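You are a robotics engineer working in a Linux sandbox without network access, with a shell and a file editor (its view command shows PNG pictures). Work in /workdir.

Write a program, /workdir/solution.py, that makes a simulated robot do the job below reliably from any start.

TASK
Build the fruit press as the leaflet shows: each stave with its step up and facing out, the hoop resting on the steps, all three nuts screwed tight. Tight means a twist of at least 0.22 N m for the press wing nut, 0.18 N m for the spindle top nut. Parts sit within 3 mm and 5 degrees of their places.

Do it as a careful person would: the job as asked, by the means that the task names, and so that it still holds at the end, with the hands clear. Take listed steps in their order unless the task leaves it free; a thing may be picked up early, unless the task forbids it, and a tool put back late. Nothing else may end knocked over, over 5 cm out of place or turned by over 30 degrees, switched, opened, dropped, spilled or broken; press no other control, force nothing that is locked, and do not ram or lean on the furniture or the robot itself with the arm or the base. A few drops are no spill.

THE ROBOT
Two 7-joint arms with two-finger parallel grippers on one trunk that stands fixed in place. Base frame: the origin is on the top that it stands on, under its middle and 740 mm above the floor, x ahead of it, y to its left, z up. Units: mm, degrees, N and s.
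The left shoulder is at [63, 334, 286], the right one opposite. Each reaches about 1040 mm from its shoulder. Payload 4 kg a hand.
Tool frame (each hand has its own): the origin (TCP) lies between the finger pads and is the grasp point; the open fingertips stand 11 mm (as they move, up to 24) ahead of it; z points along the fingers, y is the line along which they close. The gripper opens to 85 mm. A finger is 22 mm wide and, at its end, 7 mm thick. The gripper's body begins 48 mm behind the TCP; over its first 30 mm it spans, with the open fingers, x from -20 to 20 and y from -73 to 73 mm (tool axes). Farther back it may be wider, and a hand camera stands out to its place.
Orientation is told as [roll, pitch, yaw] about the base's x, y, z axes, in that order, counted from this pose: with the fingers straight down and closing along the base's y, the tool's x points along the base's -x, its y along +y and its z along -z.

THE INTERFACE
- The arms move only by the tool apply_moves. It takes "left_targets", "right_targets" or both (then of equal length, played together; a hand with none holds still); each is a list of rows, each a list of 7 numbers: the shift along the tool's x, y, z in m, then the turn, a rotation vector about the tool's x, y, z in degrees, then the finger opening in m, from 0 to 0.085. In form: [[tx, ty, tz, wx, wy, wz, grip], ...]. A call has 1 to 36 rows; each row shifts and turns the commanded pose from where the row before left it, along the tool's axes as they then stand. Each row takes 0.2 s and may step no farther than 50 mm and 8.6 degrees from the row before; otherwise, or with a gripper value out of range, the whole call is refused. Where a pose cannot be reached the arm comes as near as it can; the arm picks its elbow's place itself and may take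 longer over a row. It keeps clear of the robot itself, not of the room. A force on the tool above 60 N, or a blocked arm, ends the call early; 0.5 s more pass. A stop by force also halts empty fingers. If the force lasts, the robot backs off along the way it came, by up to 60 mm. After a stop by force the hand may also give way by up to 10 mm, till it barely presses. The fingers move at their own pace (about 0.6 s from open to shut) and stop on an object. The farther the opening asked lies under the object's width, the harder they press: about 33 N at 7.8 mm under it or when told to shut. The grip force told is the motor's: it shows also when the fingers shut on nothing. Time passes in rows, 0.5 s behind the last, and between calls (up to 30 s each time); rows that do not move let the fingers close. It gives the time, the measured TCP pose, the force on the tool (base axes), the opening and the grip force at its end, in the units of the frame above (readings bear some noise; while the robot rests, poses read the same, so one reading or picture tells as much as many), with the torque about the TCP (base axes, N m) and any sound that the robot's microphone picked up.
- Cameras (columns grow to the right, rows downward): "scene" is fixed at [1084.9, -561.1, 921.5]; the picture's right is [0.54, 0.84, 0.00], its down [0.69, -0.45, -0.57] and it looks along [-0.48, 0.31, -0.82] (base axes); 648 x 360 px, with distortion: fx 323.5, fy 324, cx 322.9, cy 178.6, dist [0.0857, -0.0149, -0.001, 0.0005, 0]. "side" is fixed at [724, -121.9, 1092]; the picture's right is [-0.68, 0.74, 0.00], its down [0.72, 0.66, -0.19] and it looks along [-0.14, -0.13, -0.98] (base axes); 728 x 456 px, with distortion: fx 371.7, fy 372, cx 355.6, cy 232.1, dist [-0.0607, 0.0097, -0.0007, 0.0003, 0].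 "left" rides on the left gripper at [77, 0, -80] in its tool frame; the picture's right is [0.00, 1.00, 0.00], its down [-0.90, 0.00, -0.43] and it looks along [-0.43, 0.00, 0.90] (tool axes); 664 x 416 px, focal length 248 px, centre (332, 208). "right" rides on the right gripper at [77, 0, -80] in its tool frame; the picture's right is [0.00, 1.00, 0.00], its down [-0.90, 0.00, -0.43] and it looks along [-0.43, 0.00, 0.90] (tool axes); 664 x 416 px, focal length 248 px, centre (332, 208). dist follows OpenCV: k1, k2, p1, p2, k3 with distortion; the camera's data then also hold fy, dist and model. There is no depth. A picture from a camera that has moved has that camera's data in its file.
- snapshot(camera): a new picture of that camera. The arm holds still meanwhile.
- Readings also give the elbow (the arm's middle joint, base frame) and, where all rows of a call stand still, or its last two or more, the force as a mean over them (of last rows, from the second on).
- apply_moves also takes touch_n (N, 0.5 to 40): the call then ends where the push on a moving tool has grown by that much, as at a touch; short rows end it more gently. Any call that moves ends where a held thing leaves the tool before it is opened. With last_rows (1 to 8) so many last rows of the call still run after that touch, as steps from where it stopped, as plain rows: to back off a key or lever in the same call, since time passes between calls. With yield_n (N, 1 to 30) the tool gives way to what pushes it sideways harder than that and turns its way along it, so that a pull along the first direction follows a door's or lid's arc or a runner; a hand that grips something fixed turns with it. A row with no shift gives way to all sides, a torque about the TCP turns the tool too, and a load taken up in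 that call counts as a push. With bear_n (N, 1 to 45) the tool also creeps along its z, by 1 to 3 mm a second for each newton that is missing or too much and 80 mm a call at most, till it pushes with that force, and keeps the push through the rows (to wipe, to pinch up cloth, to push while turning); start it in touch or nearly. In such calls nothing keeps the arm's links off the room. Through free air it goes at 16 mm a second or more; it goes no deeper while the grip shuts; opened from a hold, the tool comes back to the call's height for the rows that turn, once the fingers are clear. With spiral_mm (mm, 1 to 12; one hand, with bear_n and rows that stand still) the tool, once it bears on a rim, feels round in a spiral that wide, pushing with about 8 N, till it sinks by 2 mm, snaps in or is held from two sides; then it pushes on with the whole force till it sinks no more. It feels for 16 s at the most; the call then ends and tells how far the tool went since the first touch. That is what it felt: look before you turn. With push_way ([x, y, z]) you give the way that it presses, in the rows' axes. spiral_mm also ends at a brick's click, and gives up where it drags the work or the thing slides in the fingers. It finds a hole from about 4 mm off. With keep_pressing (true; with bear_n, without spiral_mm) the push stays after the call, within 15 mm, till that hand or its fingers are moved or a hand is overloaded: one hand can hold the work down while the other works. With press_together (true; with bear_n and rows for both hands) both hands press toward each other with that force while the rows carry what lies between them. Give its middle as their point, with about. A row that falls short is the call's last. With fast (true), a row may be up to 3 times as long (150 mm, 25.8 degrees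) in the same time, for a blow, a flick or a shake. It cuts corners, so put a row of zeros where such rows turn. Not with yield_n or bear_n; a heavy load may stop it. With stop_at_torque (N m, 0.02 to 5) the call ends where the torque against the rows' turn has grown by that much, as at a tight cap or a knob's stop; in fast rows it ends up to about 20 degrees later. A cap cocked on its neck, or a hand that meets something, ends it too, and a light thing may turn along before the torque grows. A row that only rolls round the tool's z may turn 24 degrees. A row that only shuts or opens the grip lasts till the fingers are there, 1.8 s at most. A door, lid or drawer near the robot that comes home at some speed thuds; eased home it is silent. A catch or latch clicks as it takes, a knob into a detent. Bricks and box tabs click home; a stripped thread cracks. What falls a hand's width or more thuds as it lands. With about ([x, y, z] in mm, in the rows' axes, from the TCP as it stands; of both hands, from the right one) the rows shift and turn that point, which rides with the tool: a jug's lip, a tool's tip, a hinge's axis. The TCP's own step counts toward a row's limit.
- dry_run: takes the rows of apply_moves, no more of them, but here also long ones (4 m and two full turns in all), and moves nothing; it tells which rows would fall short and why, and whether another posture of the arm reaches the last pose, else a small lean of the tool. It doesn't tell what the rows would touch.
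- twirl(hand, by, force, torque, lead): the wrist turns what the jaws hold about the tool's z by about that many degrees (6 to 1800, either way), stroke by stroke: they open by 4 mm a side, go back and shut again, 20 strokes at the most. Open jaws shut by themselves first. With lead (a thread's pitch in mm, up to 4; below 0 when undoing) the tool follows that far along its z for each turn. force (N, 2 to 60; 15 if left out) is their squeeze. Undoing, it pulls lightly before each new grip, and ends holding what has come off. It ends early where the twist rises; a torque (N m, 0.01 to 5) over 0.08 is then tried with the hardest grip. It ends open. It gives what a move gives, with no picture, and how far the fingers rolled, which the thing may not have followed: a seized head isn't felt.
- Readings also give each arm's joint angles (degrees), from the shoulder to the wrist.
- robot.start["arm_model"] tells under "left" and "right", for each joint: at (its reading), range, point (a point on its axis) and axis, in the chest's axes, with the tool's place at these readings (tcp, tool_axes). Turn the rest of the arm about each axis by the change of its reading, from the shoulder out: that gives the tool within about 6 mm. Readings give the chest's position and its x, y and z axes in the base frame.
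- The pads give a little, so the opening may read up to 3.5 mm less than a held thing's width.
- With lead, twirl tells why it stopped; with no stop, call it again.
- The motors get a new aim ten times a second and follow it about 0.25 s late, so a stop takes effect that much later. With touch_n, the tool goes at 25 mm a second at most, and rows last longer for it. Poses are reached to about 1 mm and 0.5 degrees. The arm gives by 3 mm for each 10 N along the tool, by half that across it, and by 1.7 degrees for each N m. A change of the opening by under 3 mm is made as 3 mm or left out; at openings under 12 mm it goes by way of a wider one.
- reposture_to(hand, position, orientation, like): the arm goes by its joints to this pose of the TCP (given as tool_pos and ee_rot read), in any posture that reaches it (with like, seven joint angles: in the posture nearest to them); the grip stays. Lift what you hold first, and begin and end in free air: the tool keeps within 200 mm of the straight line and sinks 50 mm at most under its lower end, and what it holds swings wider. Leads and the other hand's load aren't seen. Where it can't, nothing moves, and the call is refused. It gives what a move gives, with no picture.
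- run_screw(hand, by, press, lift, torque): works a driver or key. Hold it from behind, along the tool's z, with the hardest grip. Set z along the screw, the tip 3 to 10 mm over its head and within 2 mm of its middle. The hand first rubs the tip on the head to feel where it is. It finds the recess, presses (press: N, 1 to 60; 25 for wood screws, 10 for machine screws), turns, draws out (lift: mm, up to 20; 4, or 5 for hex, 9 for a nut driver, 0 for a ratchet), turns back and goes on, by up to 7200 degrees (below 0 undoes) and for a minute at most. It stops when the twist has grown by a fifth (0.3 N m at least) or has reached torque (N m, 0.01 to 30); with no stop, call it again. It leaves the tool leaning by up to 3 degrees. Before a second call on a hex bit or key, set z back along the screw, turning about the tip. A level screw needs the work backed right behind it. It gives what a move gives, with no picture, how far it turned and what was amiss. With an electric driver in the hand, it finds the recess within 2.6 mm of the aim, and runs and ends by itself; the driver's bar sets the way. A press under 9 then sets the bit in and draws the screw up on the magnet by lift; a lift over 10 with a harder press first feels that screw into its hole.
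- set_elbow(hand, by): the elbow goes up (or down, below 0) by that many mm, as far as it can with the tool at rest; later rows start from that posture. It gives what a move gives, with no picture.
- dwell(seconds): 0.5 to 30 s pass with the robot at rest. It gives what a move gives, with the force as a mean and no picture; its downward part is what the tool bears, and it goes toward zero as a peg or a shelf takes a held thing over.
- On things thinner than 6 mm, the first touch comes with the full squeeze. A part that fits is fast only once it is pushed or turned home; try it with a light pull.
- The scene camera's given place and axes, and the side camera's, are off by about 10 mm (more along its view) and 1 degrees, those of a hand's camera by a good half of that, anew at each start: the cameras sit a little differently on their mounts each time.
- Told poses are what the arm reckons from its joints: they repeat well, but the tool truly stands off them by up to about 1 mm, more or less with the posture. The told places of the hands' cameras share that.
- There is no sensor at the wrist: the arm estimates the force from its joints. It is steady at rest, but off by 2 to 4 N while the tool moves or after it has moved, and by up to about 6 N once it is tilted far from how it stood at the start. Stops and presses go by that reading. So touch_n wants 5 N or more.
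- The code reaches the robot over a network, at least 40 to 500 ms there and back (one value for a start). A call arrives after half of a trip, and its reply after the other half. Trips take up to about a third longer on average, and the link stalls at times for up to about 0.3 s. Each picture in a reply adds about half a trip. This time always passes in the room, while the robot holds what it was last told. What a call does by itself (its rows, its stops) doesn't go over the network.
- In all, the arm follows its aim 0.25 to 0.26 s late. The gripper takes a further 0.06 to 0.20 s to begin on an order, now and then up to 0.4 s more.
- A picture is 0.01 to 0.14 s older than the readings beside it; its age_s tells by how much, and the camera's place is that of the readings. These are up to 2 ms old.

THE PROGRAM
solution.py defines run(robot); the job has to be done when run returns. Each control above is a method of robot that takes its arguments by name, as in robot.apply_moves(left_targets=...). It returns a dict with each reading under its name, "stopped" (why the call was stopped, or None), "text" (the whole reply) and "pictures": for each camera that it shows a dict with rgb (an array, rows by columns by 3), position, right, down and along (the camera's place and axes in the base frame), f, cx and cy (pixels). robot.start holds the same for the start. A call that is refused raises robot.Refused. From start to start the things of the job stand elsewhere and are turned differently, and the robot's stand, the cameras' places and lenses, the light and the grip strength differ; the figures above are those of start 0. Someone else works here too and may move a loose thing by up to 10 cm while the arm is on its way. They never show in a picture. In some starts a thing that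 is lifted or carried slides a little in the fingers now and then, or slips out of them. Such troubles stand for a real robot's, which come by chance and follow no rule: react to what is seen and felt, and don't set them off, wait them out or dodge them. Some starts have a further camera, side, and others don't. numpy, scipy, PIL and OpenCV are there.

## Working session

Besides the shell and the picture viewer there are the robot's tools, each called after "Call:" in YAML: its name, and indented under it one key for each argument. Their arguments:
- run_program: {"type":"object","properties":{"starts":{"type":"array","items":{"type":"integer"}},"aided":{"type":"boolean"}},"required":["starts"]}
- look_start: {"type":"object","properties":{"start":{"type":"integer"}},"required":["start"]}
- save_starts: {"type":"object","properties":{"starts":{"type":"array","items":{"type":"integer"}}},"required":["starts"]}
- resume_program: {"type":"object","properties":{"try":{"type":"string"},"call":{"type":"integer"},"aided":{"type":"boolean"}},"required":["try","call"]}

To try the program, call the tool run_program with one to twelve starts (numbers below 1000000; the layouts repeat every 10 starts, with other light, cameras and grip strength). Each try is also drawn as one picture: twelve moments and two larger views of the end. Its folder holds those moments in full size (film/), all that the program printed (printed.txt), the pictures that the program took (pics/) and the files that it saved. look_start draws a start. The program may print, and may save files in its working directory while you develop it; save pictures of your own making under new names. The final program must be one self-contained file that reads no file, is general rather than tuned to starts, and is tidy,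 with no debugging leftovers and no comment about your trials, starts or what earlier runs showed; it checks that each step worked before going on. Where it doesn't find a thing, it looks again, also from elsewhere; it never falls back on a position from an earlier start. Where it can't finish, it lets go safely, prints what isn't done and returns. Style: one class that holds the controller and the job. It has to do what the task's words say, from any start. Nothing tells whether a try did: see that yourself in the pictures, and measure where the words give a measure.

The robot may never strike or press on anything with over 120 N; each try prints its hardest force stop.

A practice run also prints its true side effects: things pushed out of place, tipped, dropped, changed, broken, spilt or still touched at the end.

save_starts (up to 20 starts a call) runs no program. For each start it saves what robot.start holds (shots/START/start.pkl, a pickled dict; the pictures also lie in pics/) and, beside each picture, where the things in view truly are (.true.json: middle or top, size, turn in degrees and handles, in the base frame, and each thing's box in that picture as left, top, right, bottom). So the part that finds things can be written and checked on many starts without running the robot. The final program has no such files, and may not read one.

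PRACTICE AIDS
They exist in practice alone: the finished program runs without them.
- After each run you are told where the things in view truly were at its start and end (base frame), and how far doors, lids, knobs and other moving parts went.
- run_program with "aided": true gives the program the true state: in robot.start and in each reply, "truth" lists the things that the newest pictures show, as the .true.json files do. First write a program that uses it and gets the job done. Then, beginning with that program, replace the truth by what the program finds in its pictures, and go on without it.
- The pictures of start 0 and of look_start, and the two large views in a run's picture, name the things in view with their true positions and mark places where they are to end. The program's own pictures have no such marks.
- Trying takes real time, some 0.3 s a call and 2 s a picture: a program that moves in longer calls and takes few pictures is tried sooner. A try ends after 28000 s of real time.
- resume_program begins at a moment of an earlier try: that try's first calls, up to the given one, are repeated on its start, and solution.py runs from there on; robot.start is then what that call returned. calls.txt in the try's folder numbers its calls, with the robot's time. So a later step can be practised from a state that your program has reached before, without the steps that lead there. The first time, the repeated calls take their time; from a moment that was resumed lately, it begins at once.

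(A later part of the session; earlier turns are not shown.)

```bash
cd /workdir && sed -n 500,1000p src/e_control.py; cat src/z_run.py
```

```text
            alike = np.array([(grip.width, grip.opening) == (width, opening) for grip in grips])[which_grip]
            alike = np.nonzero(alike & (scores > -np.inf))[0]
            shut, closing, wide = (hand_balls(gap) for gap in (width, width + 4, opening))
            rising = [(height, wide, 0.5) for height in np.linspace(0, lift, int(lift / 14) + 2)]
            for some in np.array_split(alike, len(alike) // 1500 + 1):
                for height, balls, from_part in [(0, shut, None), (0, closing, -0.3), *rising]:
                    some = some[room[some] > 1.5]
                    raised = lifted(tools[some], height)
                    if balls is not closing:
                        room[some] = np.minimum(room[some], self.gaps(place_balls(raised, balls), [part], 5))
                    if from_part is not None and height < 60:
                        local = place_balls(inverse(poses)[which_pose[some]] @ raised, balls)
                        room[some[gaps_to(part.shape, np.eye(4), local, 2) < from_part]] = 0
        return np.where(room > 1.5, scores + np.sqrt(np.maximum(room, 0)) * 2 - 4.5, -np.inf).reshape(len(poses), -1)

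    def rate_places(self, hand, part, places, usable, lift=LIFT):
        """For each place and usable grip, the best score among the part's twins, and that twin's pose."""
        poses = np.array(places)[:, None] @ part.twins
        scores = np.full((*poses.shape[:2], len(part.grips)), -np.inf)
        grips = [grip for grip, use in zip(part.grips, usable) if use]
        for some in np.array_split(np.arange(len(poses)), min(scores.size // 50000 + 1, len(poses))) if grips else ():
            rated = self.rate_grips(hand, part, poses[some].reshape(-1, 4, 4), grips, lift)
            scores[np.ix_(some, range(len(part.twins)), usable)] = rated.reshape(len(some), len(part.twins), -1)
        scores -= 0 if hand == self.hand else 2.5
        return Record(scores=scores.max(axis=1), poses=poses[np.arange(len(poses))[:, None], scores.argmax(axis=1)])

    def rate_spots(self, part, points, heights):
        """How far each point lies from the things at these heights, and from where each arm works at ease."""
        balls = np.array([[(x, y, z, 0) for z in heights] for x, y, _ in points])
        spans = np.array([np.linalg.norm(points[:, :2] - arm.points[1, :2], axis=1) for arm in self.arms.values()])
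        return self.thing_gaps(balls, [part], 130), np.maximum(np.abs(spans - 480) - 60, 0)

    def spots(self, part):
        """Bare places amid the things on the table, where a part can be set down and gripped anew."""
        outline = np.vstack([(0, 0), self.outline([self.rack, self.mat, self.leaflet], 0)])
        points = grid(450, 20) + self.base.pose[:3, 3]
        points = points[outside(outline, points) < -15]
        room, unease = self.rate_spots(part, points, (4, 60, 120))
        merit = np.where(room > part.radius + 12, room, -np.inf) - np.linalg.norm(points - part.pose[:3, 3], axis=1) / 50
        return points[list({int((merit - 0.4 * u).argmax()) for u in (*unease, unease.max(axis=0))})]

    def stops(self, part):
        """The poses in which the part can be laid by, and what each of them costs."""
        cradles = [self.rack.pose @ T for T in part.cradles]
        cradles = [T for T in cradles if self.gaps(np.array([[(*T[:2, 3], 45, 20)]]), [part, self.rack])[0] > 15]
        places = np.array(cradles + [shift(*spot) @ stand for spot in self.spots(part) for stand in part.stands])
        costs = [angle_between(T[:3, 2], Z) / 8 + (10 if i >= len(cradles) else 0) for i, T in enumerate(places)]
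        return places, np.array(costs)

    def plan_rough(self, part):
        """The best move that takes the part, gripped anyhow, out of a tight corner to a bare place."""
        grips, moves = rough_grips(part), [Record(score=-np.inf)]
        lying = shift(*middle_of(part) * (-1, -1, 0)) @ part.pose
        places = np.array([grounded(part.shape, shift(*spot) @ R @ lying, height)
                           for spot in self.spots(part) for R in spun(45) for height in (1, 6)])
        for hand in HANDS if grips else ():
            picks = self.rate_grips(hand, part, part.pose[None], grips, LIFT)[0] - (hand != self.hand)
            best = np.argsort(-picks)[:12]
            scores = picks[best] + self.rate_grips(hand, part, places, [grips[i] for i in best], LIFT) / 4
            where, g = np.unravel_index(scores.argmax(), scores.shape)
            moves.append(Record(score=scores.max(), hand=hand, grip=grips[best[g]], final=False, source=part.pose,
                                target=places[where]))
        return max(moves, key=lambda move: move.score)

    def plan_push(self, part):
        """The best push that brings the part away from tall things, into reach, and no nearer to the table's edge."""
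        middle, skin, moves = middle_of(part), outline_balls(part.shape, 3), [Record(score=-np.inf)]
        top, toward = self.outline([self.stand, *self.fixtures], 0), unit(self.spots(part)[0] - middle)
        for way in map(heading, range(0, 360, 20)):
            poses = np.array([shift(*length * way) @ part.pose for length in np.linspace(0, PUSH, 5)])
            ends = np.array([middle, middle + (PUSH + part.radius / 2) * way])
            gaps = self.gaps(place_balls(lifted(poses, 3), skin), [part])
            room, unease = self.rate_spots(part, ends, (30, 60, 120))
            gain = np.diff(np.minimum(room, 60) - 0.4 * unease.min(axis=0))[0]
            if gain < -5 or gaps.min() < min(gaps[0], 1) - 1 or np.diff(np.maximum(outside(top, ends), -15)) > 0:
                continue
            grips = push_grips(part, way)
            for hand in HANDS:
                best = [grips[i] for i in np.argsort(-self.rate_grips(hand, part, poses[:1], grips, LIFT)[0])[:60]]
                scores = self.rate_grips(hand, part, poses, best, LIFT).min(axis=0)
                merit = gain / 8 + way @ toward - (hand != self.hand)
                moves.append(Record(score=scores.max() + merit, hand=hand, grip=best[scores.argmax()],
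                                    source=part.pose, target=poses[-1]))
        return max(moves, key=lambda move: move.score)

    def plan_proper(self, part):
        """The best move toward the part's seat: straight there, or to a stop on the way for a new grip."""
        def best_move(places, worths, final):
            scores = np.array([picks[hand].scores + places[hand].scores + worths for hand in HANDS])
            h, where, g = np.unravel_index(scores.argmax(), scores.shape)
            return Record(score=scores.max(), hand=HANDS[h], grip=part.grips[g], final=final,
                          source=picks[HANDS[h]].poses[0, g], target=places[HANDS[h]].poses[where, g])

        def usable(rated, worths):
            """For each hand, the best few grips of each kind."""
            scores = {hand: (rated[hand].scores + worths).max(axis=0) for hand in HANDS}
            few = max(3, 200 // (kinds.max() + 1))
            return {hand: np.array([score > -np.inf and (scores[hand][kinds == kind] > score).sum() < few
                                    for score, kind in zip(scores[hand], kinds)]) for hand in HANDS}

        def rate(places, usable, lift=LIFT):
            return {hand: self.rate_places(hand, part, places, usable[hand], lift) for hand in HANDS}

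        ways = np.array([(grip.width, *grip.pose[:3, 2], *grip.pose[:3, 0]) for grip in part.grips]).round(2)
        kinds = np.unique(ways, axis=0, return_inverse=True)[1].ravel()
        finals = dict.fromkeys(HANDS, np.array([grip.final for grip in part.grips]))
        anyhow = dict.fromkeys(HANDS, np.ones(len(part.grips), bool))
        picks = rate([part.pose], anyhow)
        ease = max(picks[hand].scores.max() for hand in HANDS)
        if ease == -np.inf:
            return Record(score=ease)
        goals = rate(self.base.pose @ part.seat @ spun(30 if part.torque else 180, 180), finals, part.lift)
        move, worths = best_move(goals, 0, True), 0
        places, costs = self.stops(part) if move.score < -7 else ((), ())
        if len(places):
            stops = rate(places, usable(picks, 0))
            for _ in range(3):
                onward = rate(places, usable(goals, worths))
                worths = np.max([(onward[hand].scores + (goals[hand].scores + worths).max(axis=0)).max(axis=1)
                                 for hand in HANDS], axis=0)[:, None] - costs[:, None]
                move = max(move, best_move(stops, worths, False), key=lambda move: move.score)
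                best = np.argsort(-worths[:, 0])[:8]
                if move.score > -np.inf:
                    break
                goals, worths = rate(places[best], anyhow), worths[best]
        return move

    def plan(self, part):
        """A move by a proper grip, or else a makeshift; every third try in vain begins with one of those."""
        if is_round(part) and abs(part.pose[2, 2]) < 0.9:
            part.pose = self.settle(part, frame(part.pose[:3, 3], part.pose[:3, 2], np.cross(Z, part.pose[:3, 2])))
        makeshifts = [self.plan_rough, self.plan_push]
        part.tries += 1
        first = [] if part.tries % 3 else [makeshifts[1 - part.tries % 2]]
        for planner in dict.fromkeys([*first, self.plan_proper, *makeshifts]):
            move = planner(part)
            if move.score > -np.inf:
                return move
        part.sure, part.leads = False, [part.pose]
        raise RuntimeError("no grip brings it to its place")

    def deal_staves(self):
        """Give each slot the stave that a hand can best bring to it. Returns them in the order of the slots."""
        def scores(stave, lift):
            finals = np.array([grip.final for grip in stave.grips])
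            return [self.rate_places(hand, stave, [stave.pose], finals, lift).scores[0] for hand in HANDS]

        picks, sets, seats = [scores(stave, LIFT) for stave in self.staves], [], self.ring.seat @ SLOTS
        for stave, seat in zip(self.staves, seats):
            stave.pose = self.base.pose @ seat
            sets.append(scores(stave, stave.lift))
        self.set_pose(self.rack, self.rack.pose)
        best = (np.array(sets)[:, None] + np.array(picks)).max(axis=(2, 3))
        staves = [self.staves[i] for i in linear_sum_assignment(np.exp(-np.maximum(best, -30) / 2))[1]]
        for stave, seat in zip(staves, seats):
            stave.seat = seat
        return staves

    # ------------------------------------------------------------ taking, carrying and setting down

    def grasp(self, at, grip):
        """Go down to this tool pose with open fingers and shut them. Tells whether they hold something."""
        arrived = self.slide(lifted(at, LIFT), at, touch_n=10) or distance(self.aim[:3, 3], at[:3, 3]) < 3
        if arrived and self.squeeze(grip):
            return True
        self.set_fingers(grip.opening)
        self.rise(45)
        return False

    def approach(self, part, move):
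        """Bring the hand over the part and see that it lies as it should. Returns the tool pose for the grip."""
        at = move.source @ move.grip.pose
        self.change_to(move.hand)
        self.set_pose(part, move.source)
        self.travel(within_reach(self.arm, lifted(at, 55)[None], NEAREST, FARTHEST)[0], move.grip.opening, then=[at])
        view, earlier, axes = self.look(), part.views, shift(*middle_of(part))
        part.sure, part.views = False, []
        if part.carrier and not self.refit(part.carrier, [view], (3, 3, 0, 0, 0, 1)):
            raise RuntimeError("the rack is not where it was seen")
        if earlier:
            result = fit(part.shape, part.pose, [view, *earlier], (3, 3, 2, 5, 5, 5), others=self.others(part), axes=axes)
            if result.share > CLEAR:
                part.pose = self.settle(part, result.pose)
                part.sure = angle_between(part.pose[2, :3], move.source[2, :3]) > 6
            if part.sure:
                raise RuntimeError("it leans otherwise than it seemed to")
        spin = 0 if is_round(part) and abs(part.pose[2, 2]) > 0.9 else 3
        if not self.refit(part, [view], (3, 3, 0.2, 1, 1, spin), axes=axes):
            part.leads = [] if part.carrier else [part.pose]
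            raise RuntimeError("it is not where it was seen")
        part.leads = [part.pose]
        return part.pose @ move.grip.pose

    def push(self, part, move):
        at, way = self.approach(part, move), (move.target - move.source)[:3, 3]
        if self.slide(lifted(at, LIFT), at, touch_n=8):
            self.slide(shift(*way) @ at, touch_n=10)
            part.pose = shift(*(self.aim - at)[:2, 3]) @ part.pose
            part.leads = [part.pose]
            self.slide(shift(*-3 * unit(way)) @ self.aim)
        self.rise(45)

    def fetch(self, part, move):
        """Take the part and lift it."""
        grip, at = move.grip, self.approach(part, move)
        if not self.grasp(at, grip):
            raise RuntimeError("the fingers did not get hold of it")
        off = inverse(self.tool()) @ at
        part.in_hand = shift(off[0, 3], 0, off[2, 3]) @ turn(Y, rotation_vector(off)[1]) @ inverse(grip.pose)
        self.held, part.carrier, part.grip, part.source = part, None, grip, part.pose
        if not self.slide(lifted(at, LIFT)):
            raise RuntimeError("it did not come up with the hand")
        self.check_hold(self.look())
        part.tries = 0

    def check_hold(self, view):
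        """See how the part lies in the fingers. That it slid down in them has to show clearly, that it swung more so."""
        part, tool = self.held, self.tool()
        if not self.gripping(part.grip.width):
            raise RuntimeError("it slipped out of the fingers")
        level = np.cross(Z, tool[:3, 1])
        axes, others = frame(tool[:3, 3], np.cross(level, tool[:3, 1]), level), self.others(part)
        firm, loose = (0.6, 0.4, 1, 0.6, 0.15, 0.5), (0.6, 0.4, 2, 0.7, 2.5, 0.7)
        slides = np.array([(x, 0, z) for x in both_ways(0, 1) for z in np.arange(-4.5, 21, 1.5)]) @ axes[:3, :3].T
        swings = [about(tool[:3, 3], turn(tool[:3, 1], angle)) @ part.pose for angle in range(-24, 25, 3)]
        kept = fit(part.shape, part.pose, [view], firm, (5, 3, 2, 1.5), others, axes)
        slid = search(part.shape, [part.pose], slides, [view], 2, firm, others, 1, axes)
        swung = search(part.shape, swings, slides, [view], 2, loose, others, 4, axes)
        best = (kept, slid, swung)[np.argmax([kept.share, slid.share - 0.05, swung.share - 0.15])]
        if best.share > SEEN:
            part.pose, part.in_hand = best.pose, inverse(tool) @ best.pose

    def carry_to(self, pose):
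        """The tool pose that brings the held part to this pose."""
        return pose @ inverse(self.held.in_hand)

    def let_go(self, pose, height):
        """Open the fingers and rise, leaving the part at about this pose."""
        part, self.held = self.held, None
        part.pose, part.leads = pose, [pose]
        self.set_fingers(part.grip.opening)
        self.rise(height)

    def set_down(self, target):
        berth = inverse(self.rack.pose) @ target
        self.travel(self.carry_to(lifted(target, LIFT)), then=[self.carry_to(target)])
        view = self.look()
        self.check_hold(view)
        self.refit(self.rack, [view], (1, 1, 0, 0, 0, 0.3))
        target = self.rack.pose @ berth
        self.slide(self.carry_to(lifted(target, 15)), self.carry_to(lifted(target, -3)), touch_n=6)
        self.let_go(target, 40)

    def recover(self):
        """After a setback, put back what the fingers still hold, or else note where it fell."""
        part = self.held
        if part and self.gripping(part.grip.width):
            self.rise(LIFT)
            self.set_down(part.source)
        elif part:
            self.let_go(grounded(part.shape, part.pose, MAT_TOP), LIFT)

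    # ------------------------------------------------------------ fitting the parts

    def align(self, part):
        """In one picture, see the held part and the press round its seat. Tells whether the press is there."""
        view = self.look()
        self.check_hold(view)
        if not self.refit(self.base, [view], (3, 3, 0, 0, 0, 1), (8, 5, 3, 2, 1.5)):
            return False
        spot = lifted(part.seat, part.first_touch)
        near = cropped(self.loaded(self.base), spot[:3, 3], part.radius + 45)
        result = fit(near, self.base.pose, [view], (1, 1, 0, 0, 0, 0.3), (3, 2, 1.5), self.others(self.base),
                     self.base.pose @ spot)
        if result.share > SEEN:
            self.set_pose(self.base, result.pose)
        return True

    def press(self, goal, height):
        """Lower the held part toward the goal, slowly at this height. Returns how far above the goal it stops."""
        def left():
            return self.held.pose[2, 3] - goal[2, 3]

        above, below, home = (self.carry_to(lifted(goal, z)) for z in (height + 6, height - 5, -2))
        if not self.play([*blend(self.aim, above, 5), *blend(above, below, 2), *blend(below, home, 5)], touch_n=7):
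            stop = left()
            nudged = min(stop - 7, height)
            ran = self.slide(self.carry_to(lifted(goal, max(nudged, -2))), speed=10, touch_n=11)
            if ran and nudged > -2 and left() < stop - 2.5:
                self.slide(home, touch_n=11)
        return left()

    def lower(self, berth):
        """Lower the held part into its seat. Wherever it lands too high, lift it, look again and aim a little aside."""
        part = self.held
        asides = [0 * X, 0 * X] + [1.2 * r * heading(a + 45 * (r - 1)) for r in (1, 2) for a in range(0, 360, 90 // r)]
        centre, height, tried = np.zeros(3), part.first_touch, 0
        while tried < len(asides):
            swivel = turn(Z, (0, 1, -1)[tried % 3] * (2.5 if part.name == "bar" else 0))
            goal = self.base.pose @ berth @ shift(*centre + asides[tried]) @ swivel
            if self.gaps(place_balls(self.carry_to(goal)[None], hand_balls(part.grip.width)))[0] < -1.5:
                break
            reached = self.press(goal, height)
            if reached < 4:
                return True
            if reached > part.first_touch + 1:
                part.in_hand = inverse(self.tool()) @ lifted(part.pose, part.first_touch - reached)
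            if reached < height - 4:
                centre, height, tried = centre + asides[tried], reached, 0
            tried += 1
            self.slide(lifted(self.aim, 7), speed=40)
            if not self.align(part):
                break
        return False

    def land(self, berth):
        """Set the held nut on its stud, rubbing it round on the tip till it drops on."""
        nut, goal, gap = self.held, self.base.pose @ berth, self.reading("finger_gap")
        self.slide(self.carry_to(lifted(goal, nut.first_touch + 4)), speed=60)
        for radius in (1.2, 2.0, 2.8, None):
            self.slide(self.carry_to(goal), touch_n=6, speed=12)
            height = nut.pose[2, 3] - goal[2, 3]
            if abs(self.reading("finger_gap") - gap) > 1.2:
                return False
            if height < nut.first_touch - 5 or not radius:
                return 2.5 < height < nut.first_touch - 5
            pressed = lifted(self.aim, -1.5)
            rubs = [shift(*radius * min(1, 0.4 + a / 600) * heading(a)) @ pressed for a in range(0, 720, 40)]
            self.play([pressed, *rubs, pressed])

    def first_of_stroke(self, tools):
        """Which of these tool poses leaves the wrist the most room for half a turn."""
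        return np.abs(elbow_up(self.arm, np.array(tools) @ turn(Z, 90))[:, 6]).argmin()

    def fit_in(self, part, target):
        """Carry the held part over the press and lower it into its seat, or a nut onto its stud."""
        if part.torque:
            targets = target @ spun(10)
            target = targets[self.first_of_stroke(self.carry_to(targets))]
        berth = inverse(self.base.pose) @ target
        for _ in range(3):
            at = self.carry_to(self.base.pose @ berth)
            self.travel(lifted(at, part.lift), then=[at, *stroke(at)] if part.torque else [at])
            if not self.align(part):
                self.survey()
                continue
            self.slide(self.carry_to(lifted(self.base.pose @ berth, part.first_touch + 18)),
                       self.carry_to(lifted(self.base.pose @ berth, part.first_touch + 8)), speed=80)
            self.align(part)
            if self.land(berth) if part.torque else self.lower(berth):
                return self.base.pose @ berth
            if not self.slide(lifted(self.aim, berth[2, 3] + part.lift - part.pose[2, 3]), speed=60):
                break
        raise RuntimeError("it does not go into its place")

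    def run_down(self, nut):
        """Turn the nut that the fingers hold by half turns, till it resists. Returns how high it then stands."""
        grip, seat = turning_grip(nut), (self.base.pose @ nut.seat)[:3, 3]
        height = nut.pose[2, 3] - seat[2]
        start = frame(seat + grip.pose[:3, 3], -Z, self.aim[:3, 0])
        for _ in range(int(2 * height / THREAD_PITCH) + 6):
            way = [about(seat, turn(Z, -a)) @ self.aim for a in np.linspace(0, 180, 23)[1:]]
            if not self.play(way, stop_at_torque=0.3) or not self.gripping(grip.width):
                break
            height = max(height - THREAD_PITCH / 2, 0)
            back = [lifted(start, height) @ turn(Z, a) for a in np.linspace(180, 0, 16)]
            way = [self.aim, *blend(self.aim, back[0]), *back[1:], back[-1]]
            if not self.play(way, [grip.opening] * (len(way) - 1) + [grip.width - 11]) or not self.gripping(grip.width):
                break
        self.set_fingers(grip.opening)
        self.slide(frame(seat + grip.pose[:3, 3] + height * Z, -Z, self.aim[:3, 0]))
        nut.pose = frame(seat + height * Z, Z, self.aim[:3, 1])

    def wedge_tight(self, nut):
        """Shut the fingers aslant on the wings, which turns the nut on with about twice the twist that it needs.

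        It is tight if that stalls the fingers; otherwise they push the wings aside and come to rest on the hub.
        """
        opening, step = turning_grip(nut).opening, -55
        for _ in range(6):
            if not self.slide(self.aim @ turn(Z, step)):
                break
            self.set_fingers(6)
            gap, stalled = self.reading("finger_gap"), self.reading("finger_force") > 20
            self.set_fingers(opening)
            slant = np.degrees(np.arctan2(gap / 2 - 2.4, 11))
            nut.pose = frame(nut.pose[:3, 3], Z, (self.aim @ turn(Z, -slant))[:3, 0])
            if stalled and 21 < gap < 34:
                return True
            step = 20 if gap <= 21 else -18
        return False

    def twirl_tight(self, nut):
        for by in (90, 360, 720):
            reply = self.call("twirl", hand=self.hand, by=by, force=30, lead=THREAD_PITCH, torque=nut.torque)
            self.aims[self.hand], self.openings[self.hand] = self.tool(), float(self.reading("finger_gap"))
            if "rose to the torque asked for" in reply["text"] or reply["stopped"]:
                break
        self.set_fingers(turning_grip(nut).opening)
        return "rose to the torque asked for" in reply["text"]

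    def screw(self, nut):
        """Run the nut that the fingers hold down its stud, and tighten it."""
        self.held = None
        self.run_down(nut)
        nut.tight = self.twirl_tight(nut) if is_round(nut) else self.wedge_tight(nut)
        nut.sure, nut.leads = nut.tight and not is_round(nut), [nut.pose]
        self.rise(45)

    def take_up_turning(self, nut):
        """Grip a nut that sits on its stud."""
        grip, nut.sure, nut.leads = turning_grip(nut), False, [nut.pose]
        upright = frame((*(self.base.pose @ nut.seat)[:2, 3], nut.pose[2, 3]), Z, nut.pose[:3, 0])
        tools = upright @ nut.twins @ grip.pose
        at = tools[self.first_of_stroke(tools)]
        self.travel(lifted(at, LIFT), grip.opening, then=[at, *stroke(at)])
        if not self.grasp(at, grip):
            raise RuntimeError("the fingers did not get hold of it")

    def misplaced(self, part):
        """How far the part is from its seat: sideways, upward, and in degrees of tilt."""
        seat = self.base.pose @ part.seat
        off = middle_of(part) - middle_of(part, seat)
        return np.hypot(*off[:2]), off[2], min(angle_between(T[:3, 2], Z) for T in part.pose @ part.twins)

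    def advance(self, part):
        """Take the part one move nearer to being in its place."""
        if part.tries % 5 == 4 and part.pose is not None and not part.carrier:
            self.doubt(part)
        if not part.sure:
            self.locate(part)
        aside, above, tilt = self.misplaced(part)
        if max(aside, abs(above)) < 3 and tilt < 5 and part.tight:
            part.carrier = self.base
            self.set_pose(part, min(self.base.pose @ part.seat @ part.twins, key=lambda T: sum(apart(T, part.pose)))
                          if not part.torque else frame((self.base.pose @ part.seat)[:3, 3], Z, part.pose[:3, 0]))
        elif part.torque and aside < 5 and abs(above) < part.first_touch:
            self.take_up_turning(part)
            self.screw(part)
        else:
            part.tight = not part.torque
            move = self.plan(part)
            dead_ends = self.dead_ends[move.hand]
            dead_ends.append(move.source @ move.grip.pose)
            if not move.grip.width:
                return self.push(part, move)
            self.fetch(part, move)
            dead_ends[-1] = move.target @ move.grip.pose
            if not move.final:
                self.set_down(move.target)
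            elif part.torque:
                self.fit_in(part, move.target)
                self.screw(part)
            else:
                self.let_go(self.fit_in(part, move.target), 55)
                part.sure = self.refit(part, [self.look()], (1, 1, 1, 1, 1, 0), least=FOUND)
                part.sure = part.sure and max(np.abs(self.misplaced(part))) < 3
            dead_ends.pop()

    def install(self, part):
        self.dead_ends = {hand: [] for hand in HANDS}
        for _ in range(24):
            try:
                self.advance(part)
            except RuntimeError as setback:
                print(f"Setback with the {part.name}: {setback}.")
                self.recover()
            if part.carrier is self.base:
                return
        raise RuntimeError(f"the {part.name} would not go in")

    # ------------------------------------------------------------ the job

    def clear_away(self):
        """Set down whatever is still held, and take the hand out of the way."""
        if self.held:
            self.slide(grounded(self.held.shape, self.held.pose) @ inverse(self.held.in_hand), touch_n=6)
            self.let_go(self.held.pose, 55)
        self.travel(rest_pose(self.arm))

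    def build(self):
        try:
            self.first_survey()
            self.install(self.ring)
            for part in [*self.deal_staves(), *self.upper_parts]:
                self.install(part)
        except RuntimeError as trouble:
            print(f"Giving up: {trouble}.")
        try:
            self.clear_away()
        except RuntimeError as trouble:
            print(f"The hand is not back at rest: {trouble}.")
        left = [part.name for part in self.parts if part.carrier is not self.base]
        print(f"Not in place: {', '.join(left)}." if left else "The press is built and its three nuts are tight.")


def run(robot):
    FruitPress(robot).build()
```

```bash
cd /workdir && cat harness.py lg.sh tool.py
```

```text
# ---------------------------------------------------------------- dev harness
import json, pickle, time, os, sys, builtins, warnings, traceback, resource
warnings.simplefilter("ignore")
np.set_printoptions(precision=1, suppress=True, linewidth=200)
LIMIT=7500; T0=time.time(); LOG=open('log.txt','w')
def print(*a,**k):
    k.pop('flush',None); builtins.print(*a,file=LOG,flush=True,**k)
    if os.getcwd().startswith('/tmp/fake') or str(a[0]).startswith(('Setback','Giving','Not in','The ','Leaving','Looking','CRASH')): builtins.print(*a,**k)
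def show(T): return 'None' if T is None else f'{np.round(T[:3,3],1).tolist()} rpy {np.round(Rotation.from_matrix(T[:3,:3]).as_euler("xyz",degrees=True),1).tolist()}'
def delta(A,B): return f'{np.round((B-A)[:3,3],1).tolist()} {np.round(rotation_vector(B@inverse(A)),1).tolist()}'
fit0,match0,search0=fit,match,search
def fit(s,T,views,spread,*a,**k):
    r=fit0(s,T,views,spread,*a,**k); f=sys._getframe(1); who=f.f_code.co_name
    if who in("refit","align","check_hold","recognise","approach"):
        t=f.f_locals.get('thing') or f.f_locals.get('part')
        print(f'      {who} {t.name} {r.share:.2f} n{r.count} by {delta(T,r.pose)}')
        if who=='refit' and t.name=='stave' and sys._getframe(2).f_code.co_name=="approach":
            print(f'        facing margin {r.share-fit0(s,r.pose@turn(Z,180),views,spread,*a,**k).share:.2f}')
    return r
def search(s,poses,*a,**k):
    r=search0(s,poses,*a,**k); f=sys._getframe(1)
    if f.f_code.co_name=='check_hold':
        b=f.f_locals['kept']; T=f.f_locals['tool']
        if r.share>b.share+.04: print(f'      slid? {r.share:.2f} in tool {delta(inverse(T)@f.f_locals["part"].pose,inverse(T)@r.pose)}')
    return r
def match(thing,s,point,turns,views,others):
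    t=time.time(); r=match0(thing,s,point,turns,views,others)
    print(f'      match {thing.name} near {np.round(point).astype(int).tolist()} {len(turns)}t {r.share:.2f} n{r.count} {show(r.pose)} {time.time()-t:.1f}s'); return r
class Dev(FruitPress):
    n = 0; nv = 0
    def call(self, control, **k):
        self.n += 1
        if time.time()-T0>LIMIT: raise TimeoutError
        try: r = super().call(control, **k)
        except RuntimeError as e: self.n -= 1; print('REFUSED',control,e); raise
        if control != 'snapshot':
            extra = [l for l in r['text'].split('\n') if l and not l.startswith(('left_', 'right_', 'clock', 'chest')) and 'joints allow' not in l and not l.startswith(('hardest','stops so'))]
            o = {a: (len(b) if 'targets' in a else b) for a, b in k.items() if a not in ('like','hand','position','orientation')}
            R = self.reading; f=sys._getframe(1); who=[]
            while f and len(who)<2:
                if f.f_code.co_name not in("play","slide","call","run_route",'<genexpr>','swing_above_goal'): who.append(f.f_code.co_name)
                f=f.f_back
            print(f"#{self.n} t{r.get('clock')} {self.hand[0]} {who[1]}.{who[0]}", *o.values(), 'at', R('tool_pos'), R('ee_rot'), 'F', R('wrist_force'), 'Tz', R('ft_torque')[2], 'gap', R('finger_gap'), R('finger_force'), 'J', R('joint angles').round().astype(int), *(['\n      >>', extra] if extra else []))
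        else:
            c = k['camera']; P = r['pictures'][c]; name = f'v{self.nv:03d}'; self.nv += 1
            cv2.imwrite(name + '.png', P['rgb'][:, :, ::-1])
            d = {k: (v.tolist() if hasattr(v, 'tolist') else v) for k, v in P.items() if k != 'rgb'}
            d['state'] = {k: v for k, v in self.readings.items() if k.startswith(('left_', 'right_'))}
            d['truth'] = r.get('truth'); d['hand'] = c; d['mount'] = self.mounts[c].tolist(); d['table']=np.asarray(self.tables.get(c,np.zeros(3))).tolist()
            d['things'] = [(t.name, t.pose.tolist()) for t in self.things if t.pose is not None]
            json.dump(d, open(name + '.json', 'w'))
            print(f'#{self.n} snap {name}')
        return r
    def plan(self,part):
        t=time.time(); m=super().plan(part); g=m.grip
        print(f'PLAN {part.name} {m.hand} final {getattr(m,"final","PUSH")} score {m.score:.1f} w{g.width}{"R"*getattr(g,"rough",0)} grip {show(g.pose@DOWN)} tilt {angle_between((m.source@g.pose)[:3,2],-Z):.0f}->{angle_between((m.target@g.pose)[:3,2],-Z):.0f} to {show(m.target)} {time.time()-t:.1f}s'); return m
    def examine(self,part,lead,again=True):
        r=super().examine(part,lead,again); print('EXAMINED',part.name,r,show(part.pose)); return r
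    def find_parts(self,views,*a):
        super().find_parts(views,*a); print('WORLD',*[f'\n   {t.name} {show(t.pose)}' for t in self.things[1:] if t.name!='stave'])
    def lower(self,berth):
        n=self.n; r=super().lower(berth); print('LOWERED',self.held.name,r,'calls',self.n-n,delta(self.base.pose@berth,self.held.pose)); return r
    def press(self,goal,height):
        r=super().press(goal,height); T=self.tool()
        print(f'   PRESSED {self.held.name} to {r:.1f} off aim',np.round(T[:3,:3].T@(T-self.aim)[:3,3],1),'grip',show(inverse(self.held.grip.pose)@inverse(self.held.in_hand))); return r
    def land(self,berth):
        n=self.n; r=super().land(berth); print('LANDED',self.held.name,r,'calls',self.n-n,delta(self.base.pose@berth,self.held.pose)); return r
    def misplaced(self,part):
        r=super().misplaced(part)
        if r[0]<10: print('   off seat',part.name,np.array(r))
        return r
    def install(self,part):
        self.save(part); super().install(part)
    def advance(self,part):
        self.save(part,False); super().advance(part)
    KEYS=('pose','berth','seat','leads','sure','tight')
    def save(self,part,loud=True):
        I=lambda t:None if t is None else [i for i,x in enumerate(self.things) if x is t][0]
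        pickle.dump(dict(things=[({k:vars(t)[k] for k in self.KEYS if k in vars(t)},I(t.carrier)) for t in self.things],part=I(part),**{k:vars(self)[k] for k in ('aims','openings','hand','mounts','tables','n')}),open(f'at{self.n}.pkl','wb'))
        if loud: print(f'==== {part.name}: call {self.n}, t{self.readings["clock"]}, real {time.time()-T0:.0f} s, cpu {time.process_time():.0f} s, {resource.getrusage(resource.RUSAGE_SELF).ru_maxrss>>10} MB')
    def restore(self,run,n):
        d=pickle.load(open(f'/workdir/runs/{run}/at{n}.pkl','rb'))
        for t,(v,c) in zip(self.things,d.pop('things')): vars(t).update(v); t.carrier=None if c is None else self.things[c]
        part=self.things[d.pop('part')]; vars(self).update(d); return part
def run(robot):
    d=Dev(robot)
    try: job(d)
    except Exception: print('CRASH',traceback.format_exc())
    print('==== end',d.readings['clock'],f'real {time.time()-T0:.0f} cpu {time.process_time():.0f}')
def job(d): d.build()
#!/bin/bash
# lg.sh RUN START [sed range | word after ==== ] [width]
f=/workdir/runs/$(printf %03d $1)_start$2/log.txt; r="${3:-1,\$}"
if [[ "$r" =~ ^[a-z] ]]; then r="$(grep -n "==== $r" $f | head -1 | cut -d: -f1),\$"; fi
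sed -n "${r}p" $f | sed -e 's/stopped in row \([0-9]*\).*got/touch row \1/' -e "s/{'[a-z]*_targets': //" -e 's/  */ /g' -e 's/\[ /[/g' -e 's/ \]/]/g' | cut -c1-${4:-200}
"""offline helpers for the logged pictures"""
import sys, json, os, types, numpy as np, cv2, glob
S=types.ModuleType('S'); exec(compile(''.join(open(f).read() for f in sorted(glob.glob('/workdir/src/[a-y]_*.py'))),'src','exec'),S.__dict__)
globals().update({k:v for k,v in vars(S).items() if not k.startswith('__')})
np.set_printoptions(precision=1,suppress=True,linewidth=200)
def show(T): return 'None' if T is None else f'{np.round(T[:3,3],1).tolist()} rpy {np.round(Rotation.from_matrix(T[:3,:3]).as_euler("xyz",degrees=True),1).tolist()}'
def delta(A,B): return f'{np.round((B-A)[:3,3],1).tolist()} {np.round(rotation_vector(B@inverse(A)),1).tolist()}'
_f=make_fixtures(); TH={t.name:t for t in [*_f,make_ring(),make_stave(_f[1],RACK_SLOTS[0]),make_hoop(),make_plunger(),make_beam(_f[1]),make_wing_nut(82),make_bar(),make_top_nut()]}
def rd(run,start): return f'/workdir/runs/{run:03d}_start{start}'
def load(run,start,n):
    p=f'{rd(run,start)}/v{n:03d}'; d=json.load(open(p+'.json')); d['rgb']=np.ascontiguousarray(cv2.imread(p+'.png')[:,:,::-1])
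    v=make_view(d,np.array(d['mount']),np.array(d['table'],np.float32)); v.state=d['state']; v.hand=d['hand']; v.gap=d['state'][v.hand+'_finger_gap']; mask_fingers(v,v.gap)
    v.things=[(n,np.array(T)) for n,T in d['things'] if n!='robot']; v.tool=v.told@inverse(CAMERA); return v
def draw(v,items=None,centre=None,half=None,zoom=3,gain=1.0):
    items=[(TH[n].shape,T) for n,T in v.things] if items is None else items
    H,W=v.rgb.shape[:2]; x0,y0,x1,y1=0,0,W,H
    if centre is not None:
        c=project(v,np.array(centre,float)) if len(centre)==3 else np.array(centre); hx,hy=(half,half) if np.isscalar(half) else half
        x0,y0=int(np.clip(c[0]-hx,0,W-2*hx)),int(np.clip(c[1]-hy,0,H-2*hy)); x1,y1=x0+2*hx,y0+2*hy
    im=cv2.resize(np.clip(v.rgb[y0:y1,x0:x1,::-1]*gain,0,255).astype(np.uint8),None,fx=zoom,fy=zoom,interpolation=cv2.INTER_CUBIC)
    for i,(s,T) in enumerate(items):
        P,_=visible_edges(s,T,v.pose[:3,3],[o for j,o in enumerate(items) if j!=i] if len(items)>3 else ()); px=project(v,place(T,P))
        for p in px[in_sight(v,px)] if len(px) else (): cv2.circle(im,tuple(np.int32((p+.5-(x0,y0))*zoom)),1 if zoom>1.5 else 0,[(0,255,0),(255,0,255),(255,255,0)][i%3 if len(items)<4 else 0],-1)
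    return im
def sheet(ims,cols,name='/tmp/o.png'):
    h,w=max(i.shape[0] for i in ims),max(i.shape[1] for i in ims); rows=-(-len(ims)//cols); o=np.zeros((rows*h,cols*w,3),np.uint8)
    for k,i in enumerate(ims): o[k//cols*h:k//cols*h+i.shape[0],k%cols*w:k%cols*w+i.shape[1]]=i
    cv2.imwrite(name,o)
def held(v,name): return min((T for n,T in v.things if n==name),key=lambda T:distance(middle_of(TH[name],T),v.tool[:3,3]))
import re
def episodes(run,start,name):
    """per hold: picture numbers of the check_holds, and the log lines"""
    out=[]; cur=None; last=None
    for l in open(rd(run,start)+'/log.txt'):
        if l.startswith('PLAN'):
            cur=Record(name=' '.join(l.split()[1:3]).replace(' right','').replace(' left',''),plan=l,views=[],lines=[]); out.append(cur)
        m=re.search(r'snap v(\d+)',l)
        if m: last=int(m.group(1))
        if cur:
            cur.lines.append(l)
            if 'check_hold' in l and l.startswith('      '): cur.views.append(last)
    return [e for e in out if e.name==name and e.views]
def tool_of(line):
    a=[np.array(x.split(),float) for x in re.findall(r'\[([-\d. ]+)\]',line.split(' at ')[1])[:2]]
    return shift(*a[0])@turn(Z,a[1][2])@turn(Y,a[1][1])@turn(X,a[1][0])@DOWN
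```

```bash
cd /workdir && cat fake.py; ls runs; ls runs/023_start63 | head -30; cat t30.py
```

```text
"""kinematics-only stand-in for the robot with perfect sight, to catch mistakes before a try"""
import sys, pickle, os, re, numpy as np
os.makedirs('/tmp/fake',exist_ok=True); os.chdir('/tmp/fake')
sys.path.insert(0,'/workdir'); import solution as S
from solution import *
class Fake:
    Refused=ValueError; width=20
    def __init__(s,n):
        s.start=pickle.load(open(f'/workdir/shots/{n}/start.pkl','rb')); s.r=dict(s.start)
        s.arm={h:S.make_arm(s.start,h) for h in S.HANDS}; s.q={h:np.array(s.start[h+'_joint angles']) for h in S.HANDS}
        s.T={h:S.arm_chain(s.arm[h],s.q[h][None])[0][0] for h in S.HANDS}; s.t=0
    def reply(s,text=''):
        r=dict(s.r); r['text']=text; r['clock']=round(s.t,1); r['stopped']=None
        for h in S.HANDS:
            T=S.arm_chain(s.arm[h],s.q[h][None])[0][0]; r[h+'_tool_pos']=T[:3,3].tolist(); r[h+'_joint angles']=s.q[h].tolist()
            r[h+'_ee_rot']=Rotation.from_matrix((T@S.DOWN)[:3,:3]).as_euler('xyz',degrees=True).tolist()
        return r
    def apply_moves(s,**k):
        for h in S.HANDS:
            rows=k.get(h+'_targets',[]); assert len(rows)<=36
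            for r in rows:
                assert np.linalg.norm(r[:3])<=.05 and (np.linalg.norm(r[3:6])<=8.6 or (abs(r[5])<=24 and np.abs(r[:5]).max()<1e-6)) and 0<=r[6]<=.085,r
                s.T[h]=s.T[h]@S.shift(*np.array(r[:3])*1000)@S.turn(r[3:6]); s.q[h]=S.follow(s.arm[h],s.q[h][None],s.T[h][None],3)[0]; on=r[6]*1000<s.width-3
                s.r[h+'_finger_gap']=s.width if on else r[6]*1000; s.r[h+'_finger_force']=33 if on else 0; s.t+=.2
                if S.leeway(s.arm[h],s.q[h][None])[0]<0: print('   !! leeway',s.q[h])
        s.t+=.7; return s.reply()
    def twirl(s,**k): return s.reply('rose to the torque asked for')
    def reposture_to(s,hand,position,orientation,like):
        s.T[hand]=S.shift(*position)@S.turn(S.Z,orientation[2])@S.turn(S.Y,orientation[1])@S.turn(S.X,orientation[0])@S.DOWN; s.q[hand]=S.follow(s.arm[hand],np.array([like]),s.T[hand][None],6)[0]; return s.reply()
    def snapshot(s,camera):
        P=dict(s.start['pictures'][camera])
        C=s.T[camera]@S.CAMERA; P.update(position=C[:3,3],right=C[:3,0],down=C[:3,1],along=C[:3,2],rgb=P['rgb']*0)
        return {'pictures':{camera:P},'text':'','stopped':None}
class Seer(Dev):
    def calibrate(s,views): s.place_all(s.fixtures)
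    def find_fixtures(s,views,*a): pass
    def find_parts(s,views,*a):
        if s.ring.pose is None: s.place_all([p for p in s.parts if not p.carrier])
    def place_all(s,things):
        for t in things:
            s.set_pose(t,s.world[t.name].pop(0)); t.leads=[t.pose]
    def grasp(s,at,grip): s.robot.width=grip.width; return super().grasp(at,grip)
    def set_fingers(s,o):
        r=super().set_fingers(o); return r
    def let_go(s,*a): super().let_go(*a); s.robot.width=0
    def land(s,b): s.slide(s.carry_to(lifted(s.base.pose@b,7))); return True
    def wedge_tight(s,nut): s.robot.width=27; return super().wedge_tight(nut)
    def screw(s,nut): super().screw(nut); s.robot.width=0
def fit(s,T,*a,**k): return Record(pose=T,share=.6,count=100)
def match(thing,s,point,*a): return Record(pose=thing.pose,share=.1,count=100)
def search(s,poses,*a): return Record(pose=poses[0],share=.1,count=100)
S.fit,S.match,S.search=fit,match,search; S.weighed=lambda p,r,*a: r
def parse(text):
    w={}
    for m in re.finditer(r'\n   ([a-z ]+) \[(.*?)\] rpy \[(.*?)\]',text):
        T=shift(*eval(m.group(2))); T[:3,:3]=Rotation.from_euler('xyz',eval(m.group(3)),degrees=True).as_matrix(); w.setdefault(m.group(1),[]).append(T)
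    return w
if __name__=='__main__':
    n=int(sys.argv[1]); d=Seer(Fake(n)); d.world=parse(open(f'/workdir/worlds/{n}.txt').read()); d.build()
002_start0
003_start0
004_start0
005_start0
006_start0
007_start0
008_start0
009_start0
010_start0
011_start0
012_start0
013_start0
014_start0
015_start0
016_start0
017_start0
018_start0
019_start20
019_start21
019_start22
019_start23
019_start24
019_start25
019_start26
019_start27
019_start28
019_start29
020_start30
020_start31
020_start35
020_start39
021_start40
021_start41
021_start42
021_start43
021_start44
021_start45
021_start46
021_start47
021_start48
021_start49
022_start50
022_start51
022_start52
022_start53
022_start54
022_start55
022_start56
022_start57
022_start58
022_start59
023_start60
023_start61
023_start62
023_start63
023_start64
023_start65
023_start66
023_start67
023_start68
023_start69
at1004.pkl
at1108.pkl
at1132.pkl
at116.pkl
at1225.pkl
at1270.pkl
at133.pkl
at1385.pkl
at1416.pkl
at147.pkl
at1522.pkl
at161.pkl
at1625.pkl
at1626.pkl
at1633.pkl
at1636.pkl
at1644.pkl
at1653.pkl
at1657.pkl
at1732.pkl
at175.pkl
at189.pkl
at204.pkl
at218.pkl
at233.pkl
at253.pkl
at273.pkl
at29.pkl
at293.pkl
at308.pkl
"""offline: finder on run 021 first surveys"""
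import os,sys,glob,json,pickle,time
os.makedirs('/tmp/fake',exist_ok=True); os.chdir('/tmp/fake'); sys.path.insert(0,'/workdir')
from solution import *
import tool
run=int(sys.argv[1])
for s in map(int,sys.argv[2:]):
    st=pickle.load(open(f'/workdir/shots/{s%10}/start.pkl','rb')); d=Dev(Record(start=st)); t=time.time()
    n=0
    for l in open(tool.rd(run,s)+'/log.txt'):
        if 'match' in l: break
        n+=' snap ' in l
    vs=[tool.load(run,s,k) for k in range(n)]
    V={h:[v for v in vs if v.hand==h] for h in HANDS}
    for h in HANDS: d.mounts[h]=inverse(V[h][0].told)@V[h][0].pose
    print('START',s); d.calibrate(V); d.find_parts(vs); print('time',time.time()-t)
```

```bash
cd /workdir && grep -n "Setback\|Looking\|Leaving\|====" runs/023_start65/log.txt | cut -c1-220 | head -70
```

```text
65:==== ring: call 29, t65.2, real 237 s, cpu 45 s, 224 MB
110:==== stave: call 53, t146.6, real 338 s, cpu 58 s, 224 MB
145:==== stave: call 70, t183.8, real 388 s, cpu 61 s, 224 MB
181:==== stave: call 88, t216.5, real 446 s, cpu 64 s, 224 MB
216:==== stave: call 102, t243.9, real 491 s, cpu 66 s, 224 MB
227:Setback with the stave: it slipped out of the fingers.
255:Setback with the stave: it slipped out of the fingers.
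409:Setback with the stave: the hand was stopped on its way (stopped in row 10 (left hand): the force on the tool passed its limit at 96 N (the readings are from after the stop); the commanded pose is now the measured on
413:Setback with the stave: the hand was stopped on its way (stopped in row 3 (left hand): the force on the tool passed its limit at 91 N (the readings are from after the stop); the commanded pose is now the measured one
418:Setback with the stave: the hand was stopped on its way (stopped in row 3 (left hand): the force on the tool passed its limit at 93 N (the readings are from after the stop); the commanded pose is now the measured one
422:Setback with the stave: the hand was stopped on its way (stopped in row 3 (left hand): the force on the tool passed its limit at 95 N (the readings are from after the stop); the commanded pose is now the measured one
518:==== stave: call 219, t628.8, real 1132 s, cpu 257 s, 279 MB
564:==== stave: call 240, t669.4, real 1195 s, cpu 259 s, 279 MB
597:==== stave: call 254, t693.6, real 1231 s, cpu 261 s, 279 MB
628:==== stave: call 268, t717.0, real 1265 s, cpu 262 s, 279 MB
671:==== stave: call 286, t745.8, real 1314 s, cpu 265 s, 279 MB
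708:==== stave: call 302, t770.5, real 1353 s, cpu 266 s, 279 MB
741:==== hoop: call 317, t806.2, real 1396 s, cpu 268 s, 279 MB
786:==== plunger: call 337, t842.5, real 1447 s, cpu 272 s, 279 MB
858:==== beam: call 375, t916.0, real 1532 s, cpu 282 s, 279 MB
894:==== wing nut: call 392, t942.5, real 1568 s, cpu 284 s, 279 MB
917:Setback with the wing nut: the fingers did not get hold of it.
941:Setback with the wing nut: it did not come up with the hand.
1196:==== wing nut: call 589, t1486.3, real 2541 s, cpu 402 s, 300 MB
1218:Setback with the wing nut: the fingers did not get hold of it.
1396:==== bar: call 715, t1903.9, real 3366 s, cpu 569 s, 300 MB
1472:==== top nut: call 754, t1986.5, real 3468 s, cpu 584 s, 300 MB
1589:==== end 2248.8 real 4018 cpu 602
```

```bash
cd /workdir && for s in 60 61 62 63 64 65 66 67 68 69; do echo "--- $s"; grep -h "Setback\|Looking\|Leaving\|Giving" runs/023_start$s/log.txt | sed 's/(.*//' | sort | uniq -c | sort -rn | cut -c1-150; tail -1 runs/023_start$s/log.txt; done
```

```text
--- 60
==== end 1429.7 real 2797 cpu 193
--- 61
==== end 1748.9 real 3270 cpu 271
--- 62
==== end 1661.0 real 3371 cpu 310
--- 63
     12 Leaving out a picture: found no clear way for the hand.
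     11 Looking from elsewhere: the hand was stopped on its way 
      8 Setback with the top nut: it is not where it was seen.
      8 Looking from elsewhere: found no clear way for the hand.
      5 Setback with the top nut: it is nowhere to be seen.
      4 Setback with the top nut: found no clear way for the hand.
      2 Setback with the top nut: no grip brings it to its place.
      1 Setback with the wing nut: the fingers did not get hold of it.
      1 Setback with the top nut: the fingers did not get hold of it.
==== end 4966.6 real 7501 cpu 1568
--- 64
      2 Setback with the wing nut: the fingers did not get hold of it.
      1 Setback with the wing nut: the hand was stopped on its way 
      1 Setback with the wing nut: it slipped out of the fingers.
      1 Setback with the bar: it did not come up with the hand.
==== end 1583.3 real 3166 cpu 325
--- 65
      4 Setback with the stave: the hand was stopped on its way 
      2 Setback with the wing nut: the fingers did not get hold of it.
      2 Setback with the stave: it slipped out of the fingers.
      1 Setback with the wing nut: it did not come up with the hand.
==== end 2248.8 real 4018 cpu 602
--- 66
     28 Looking from elsewhere: the hand was stopped on its way 
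     22 Setback with the hoop: it is nowhere to be seen.
      1 Setback with the hoop: the hand was stopped on its way 
      1 Setback with the hoop: it is not where it was seen.
      1 Looking from elsewhere: found no clear way for the hand.
      1 Giving up: the hoop would not go in.
==== end 4629.2 real 6068 cpu 1334
--- 67
==== end 2209.0 real 3948 cpu 285
--- 68
      2 Setback with the wing nut: the fingers did not get hold of it.
      1 Setback with the wing nut: found no clear way for the hand.
      1 Setback with the ring: it does not go into its place.
      1 Setback with the hoop: the hand was stopped on its way 
      1 Looking from elsewhere: found no clear way for the hand.
==== end 2359.7 real 4157 cpu 380
--- 69
      6 Setback with the wing nut: the fingers did not get hold of it.
      1 Setback with the hoop: the hand was stopped on its way 
==== end 2205.8 real 4001 cpu 567
```

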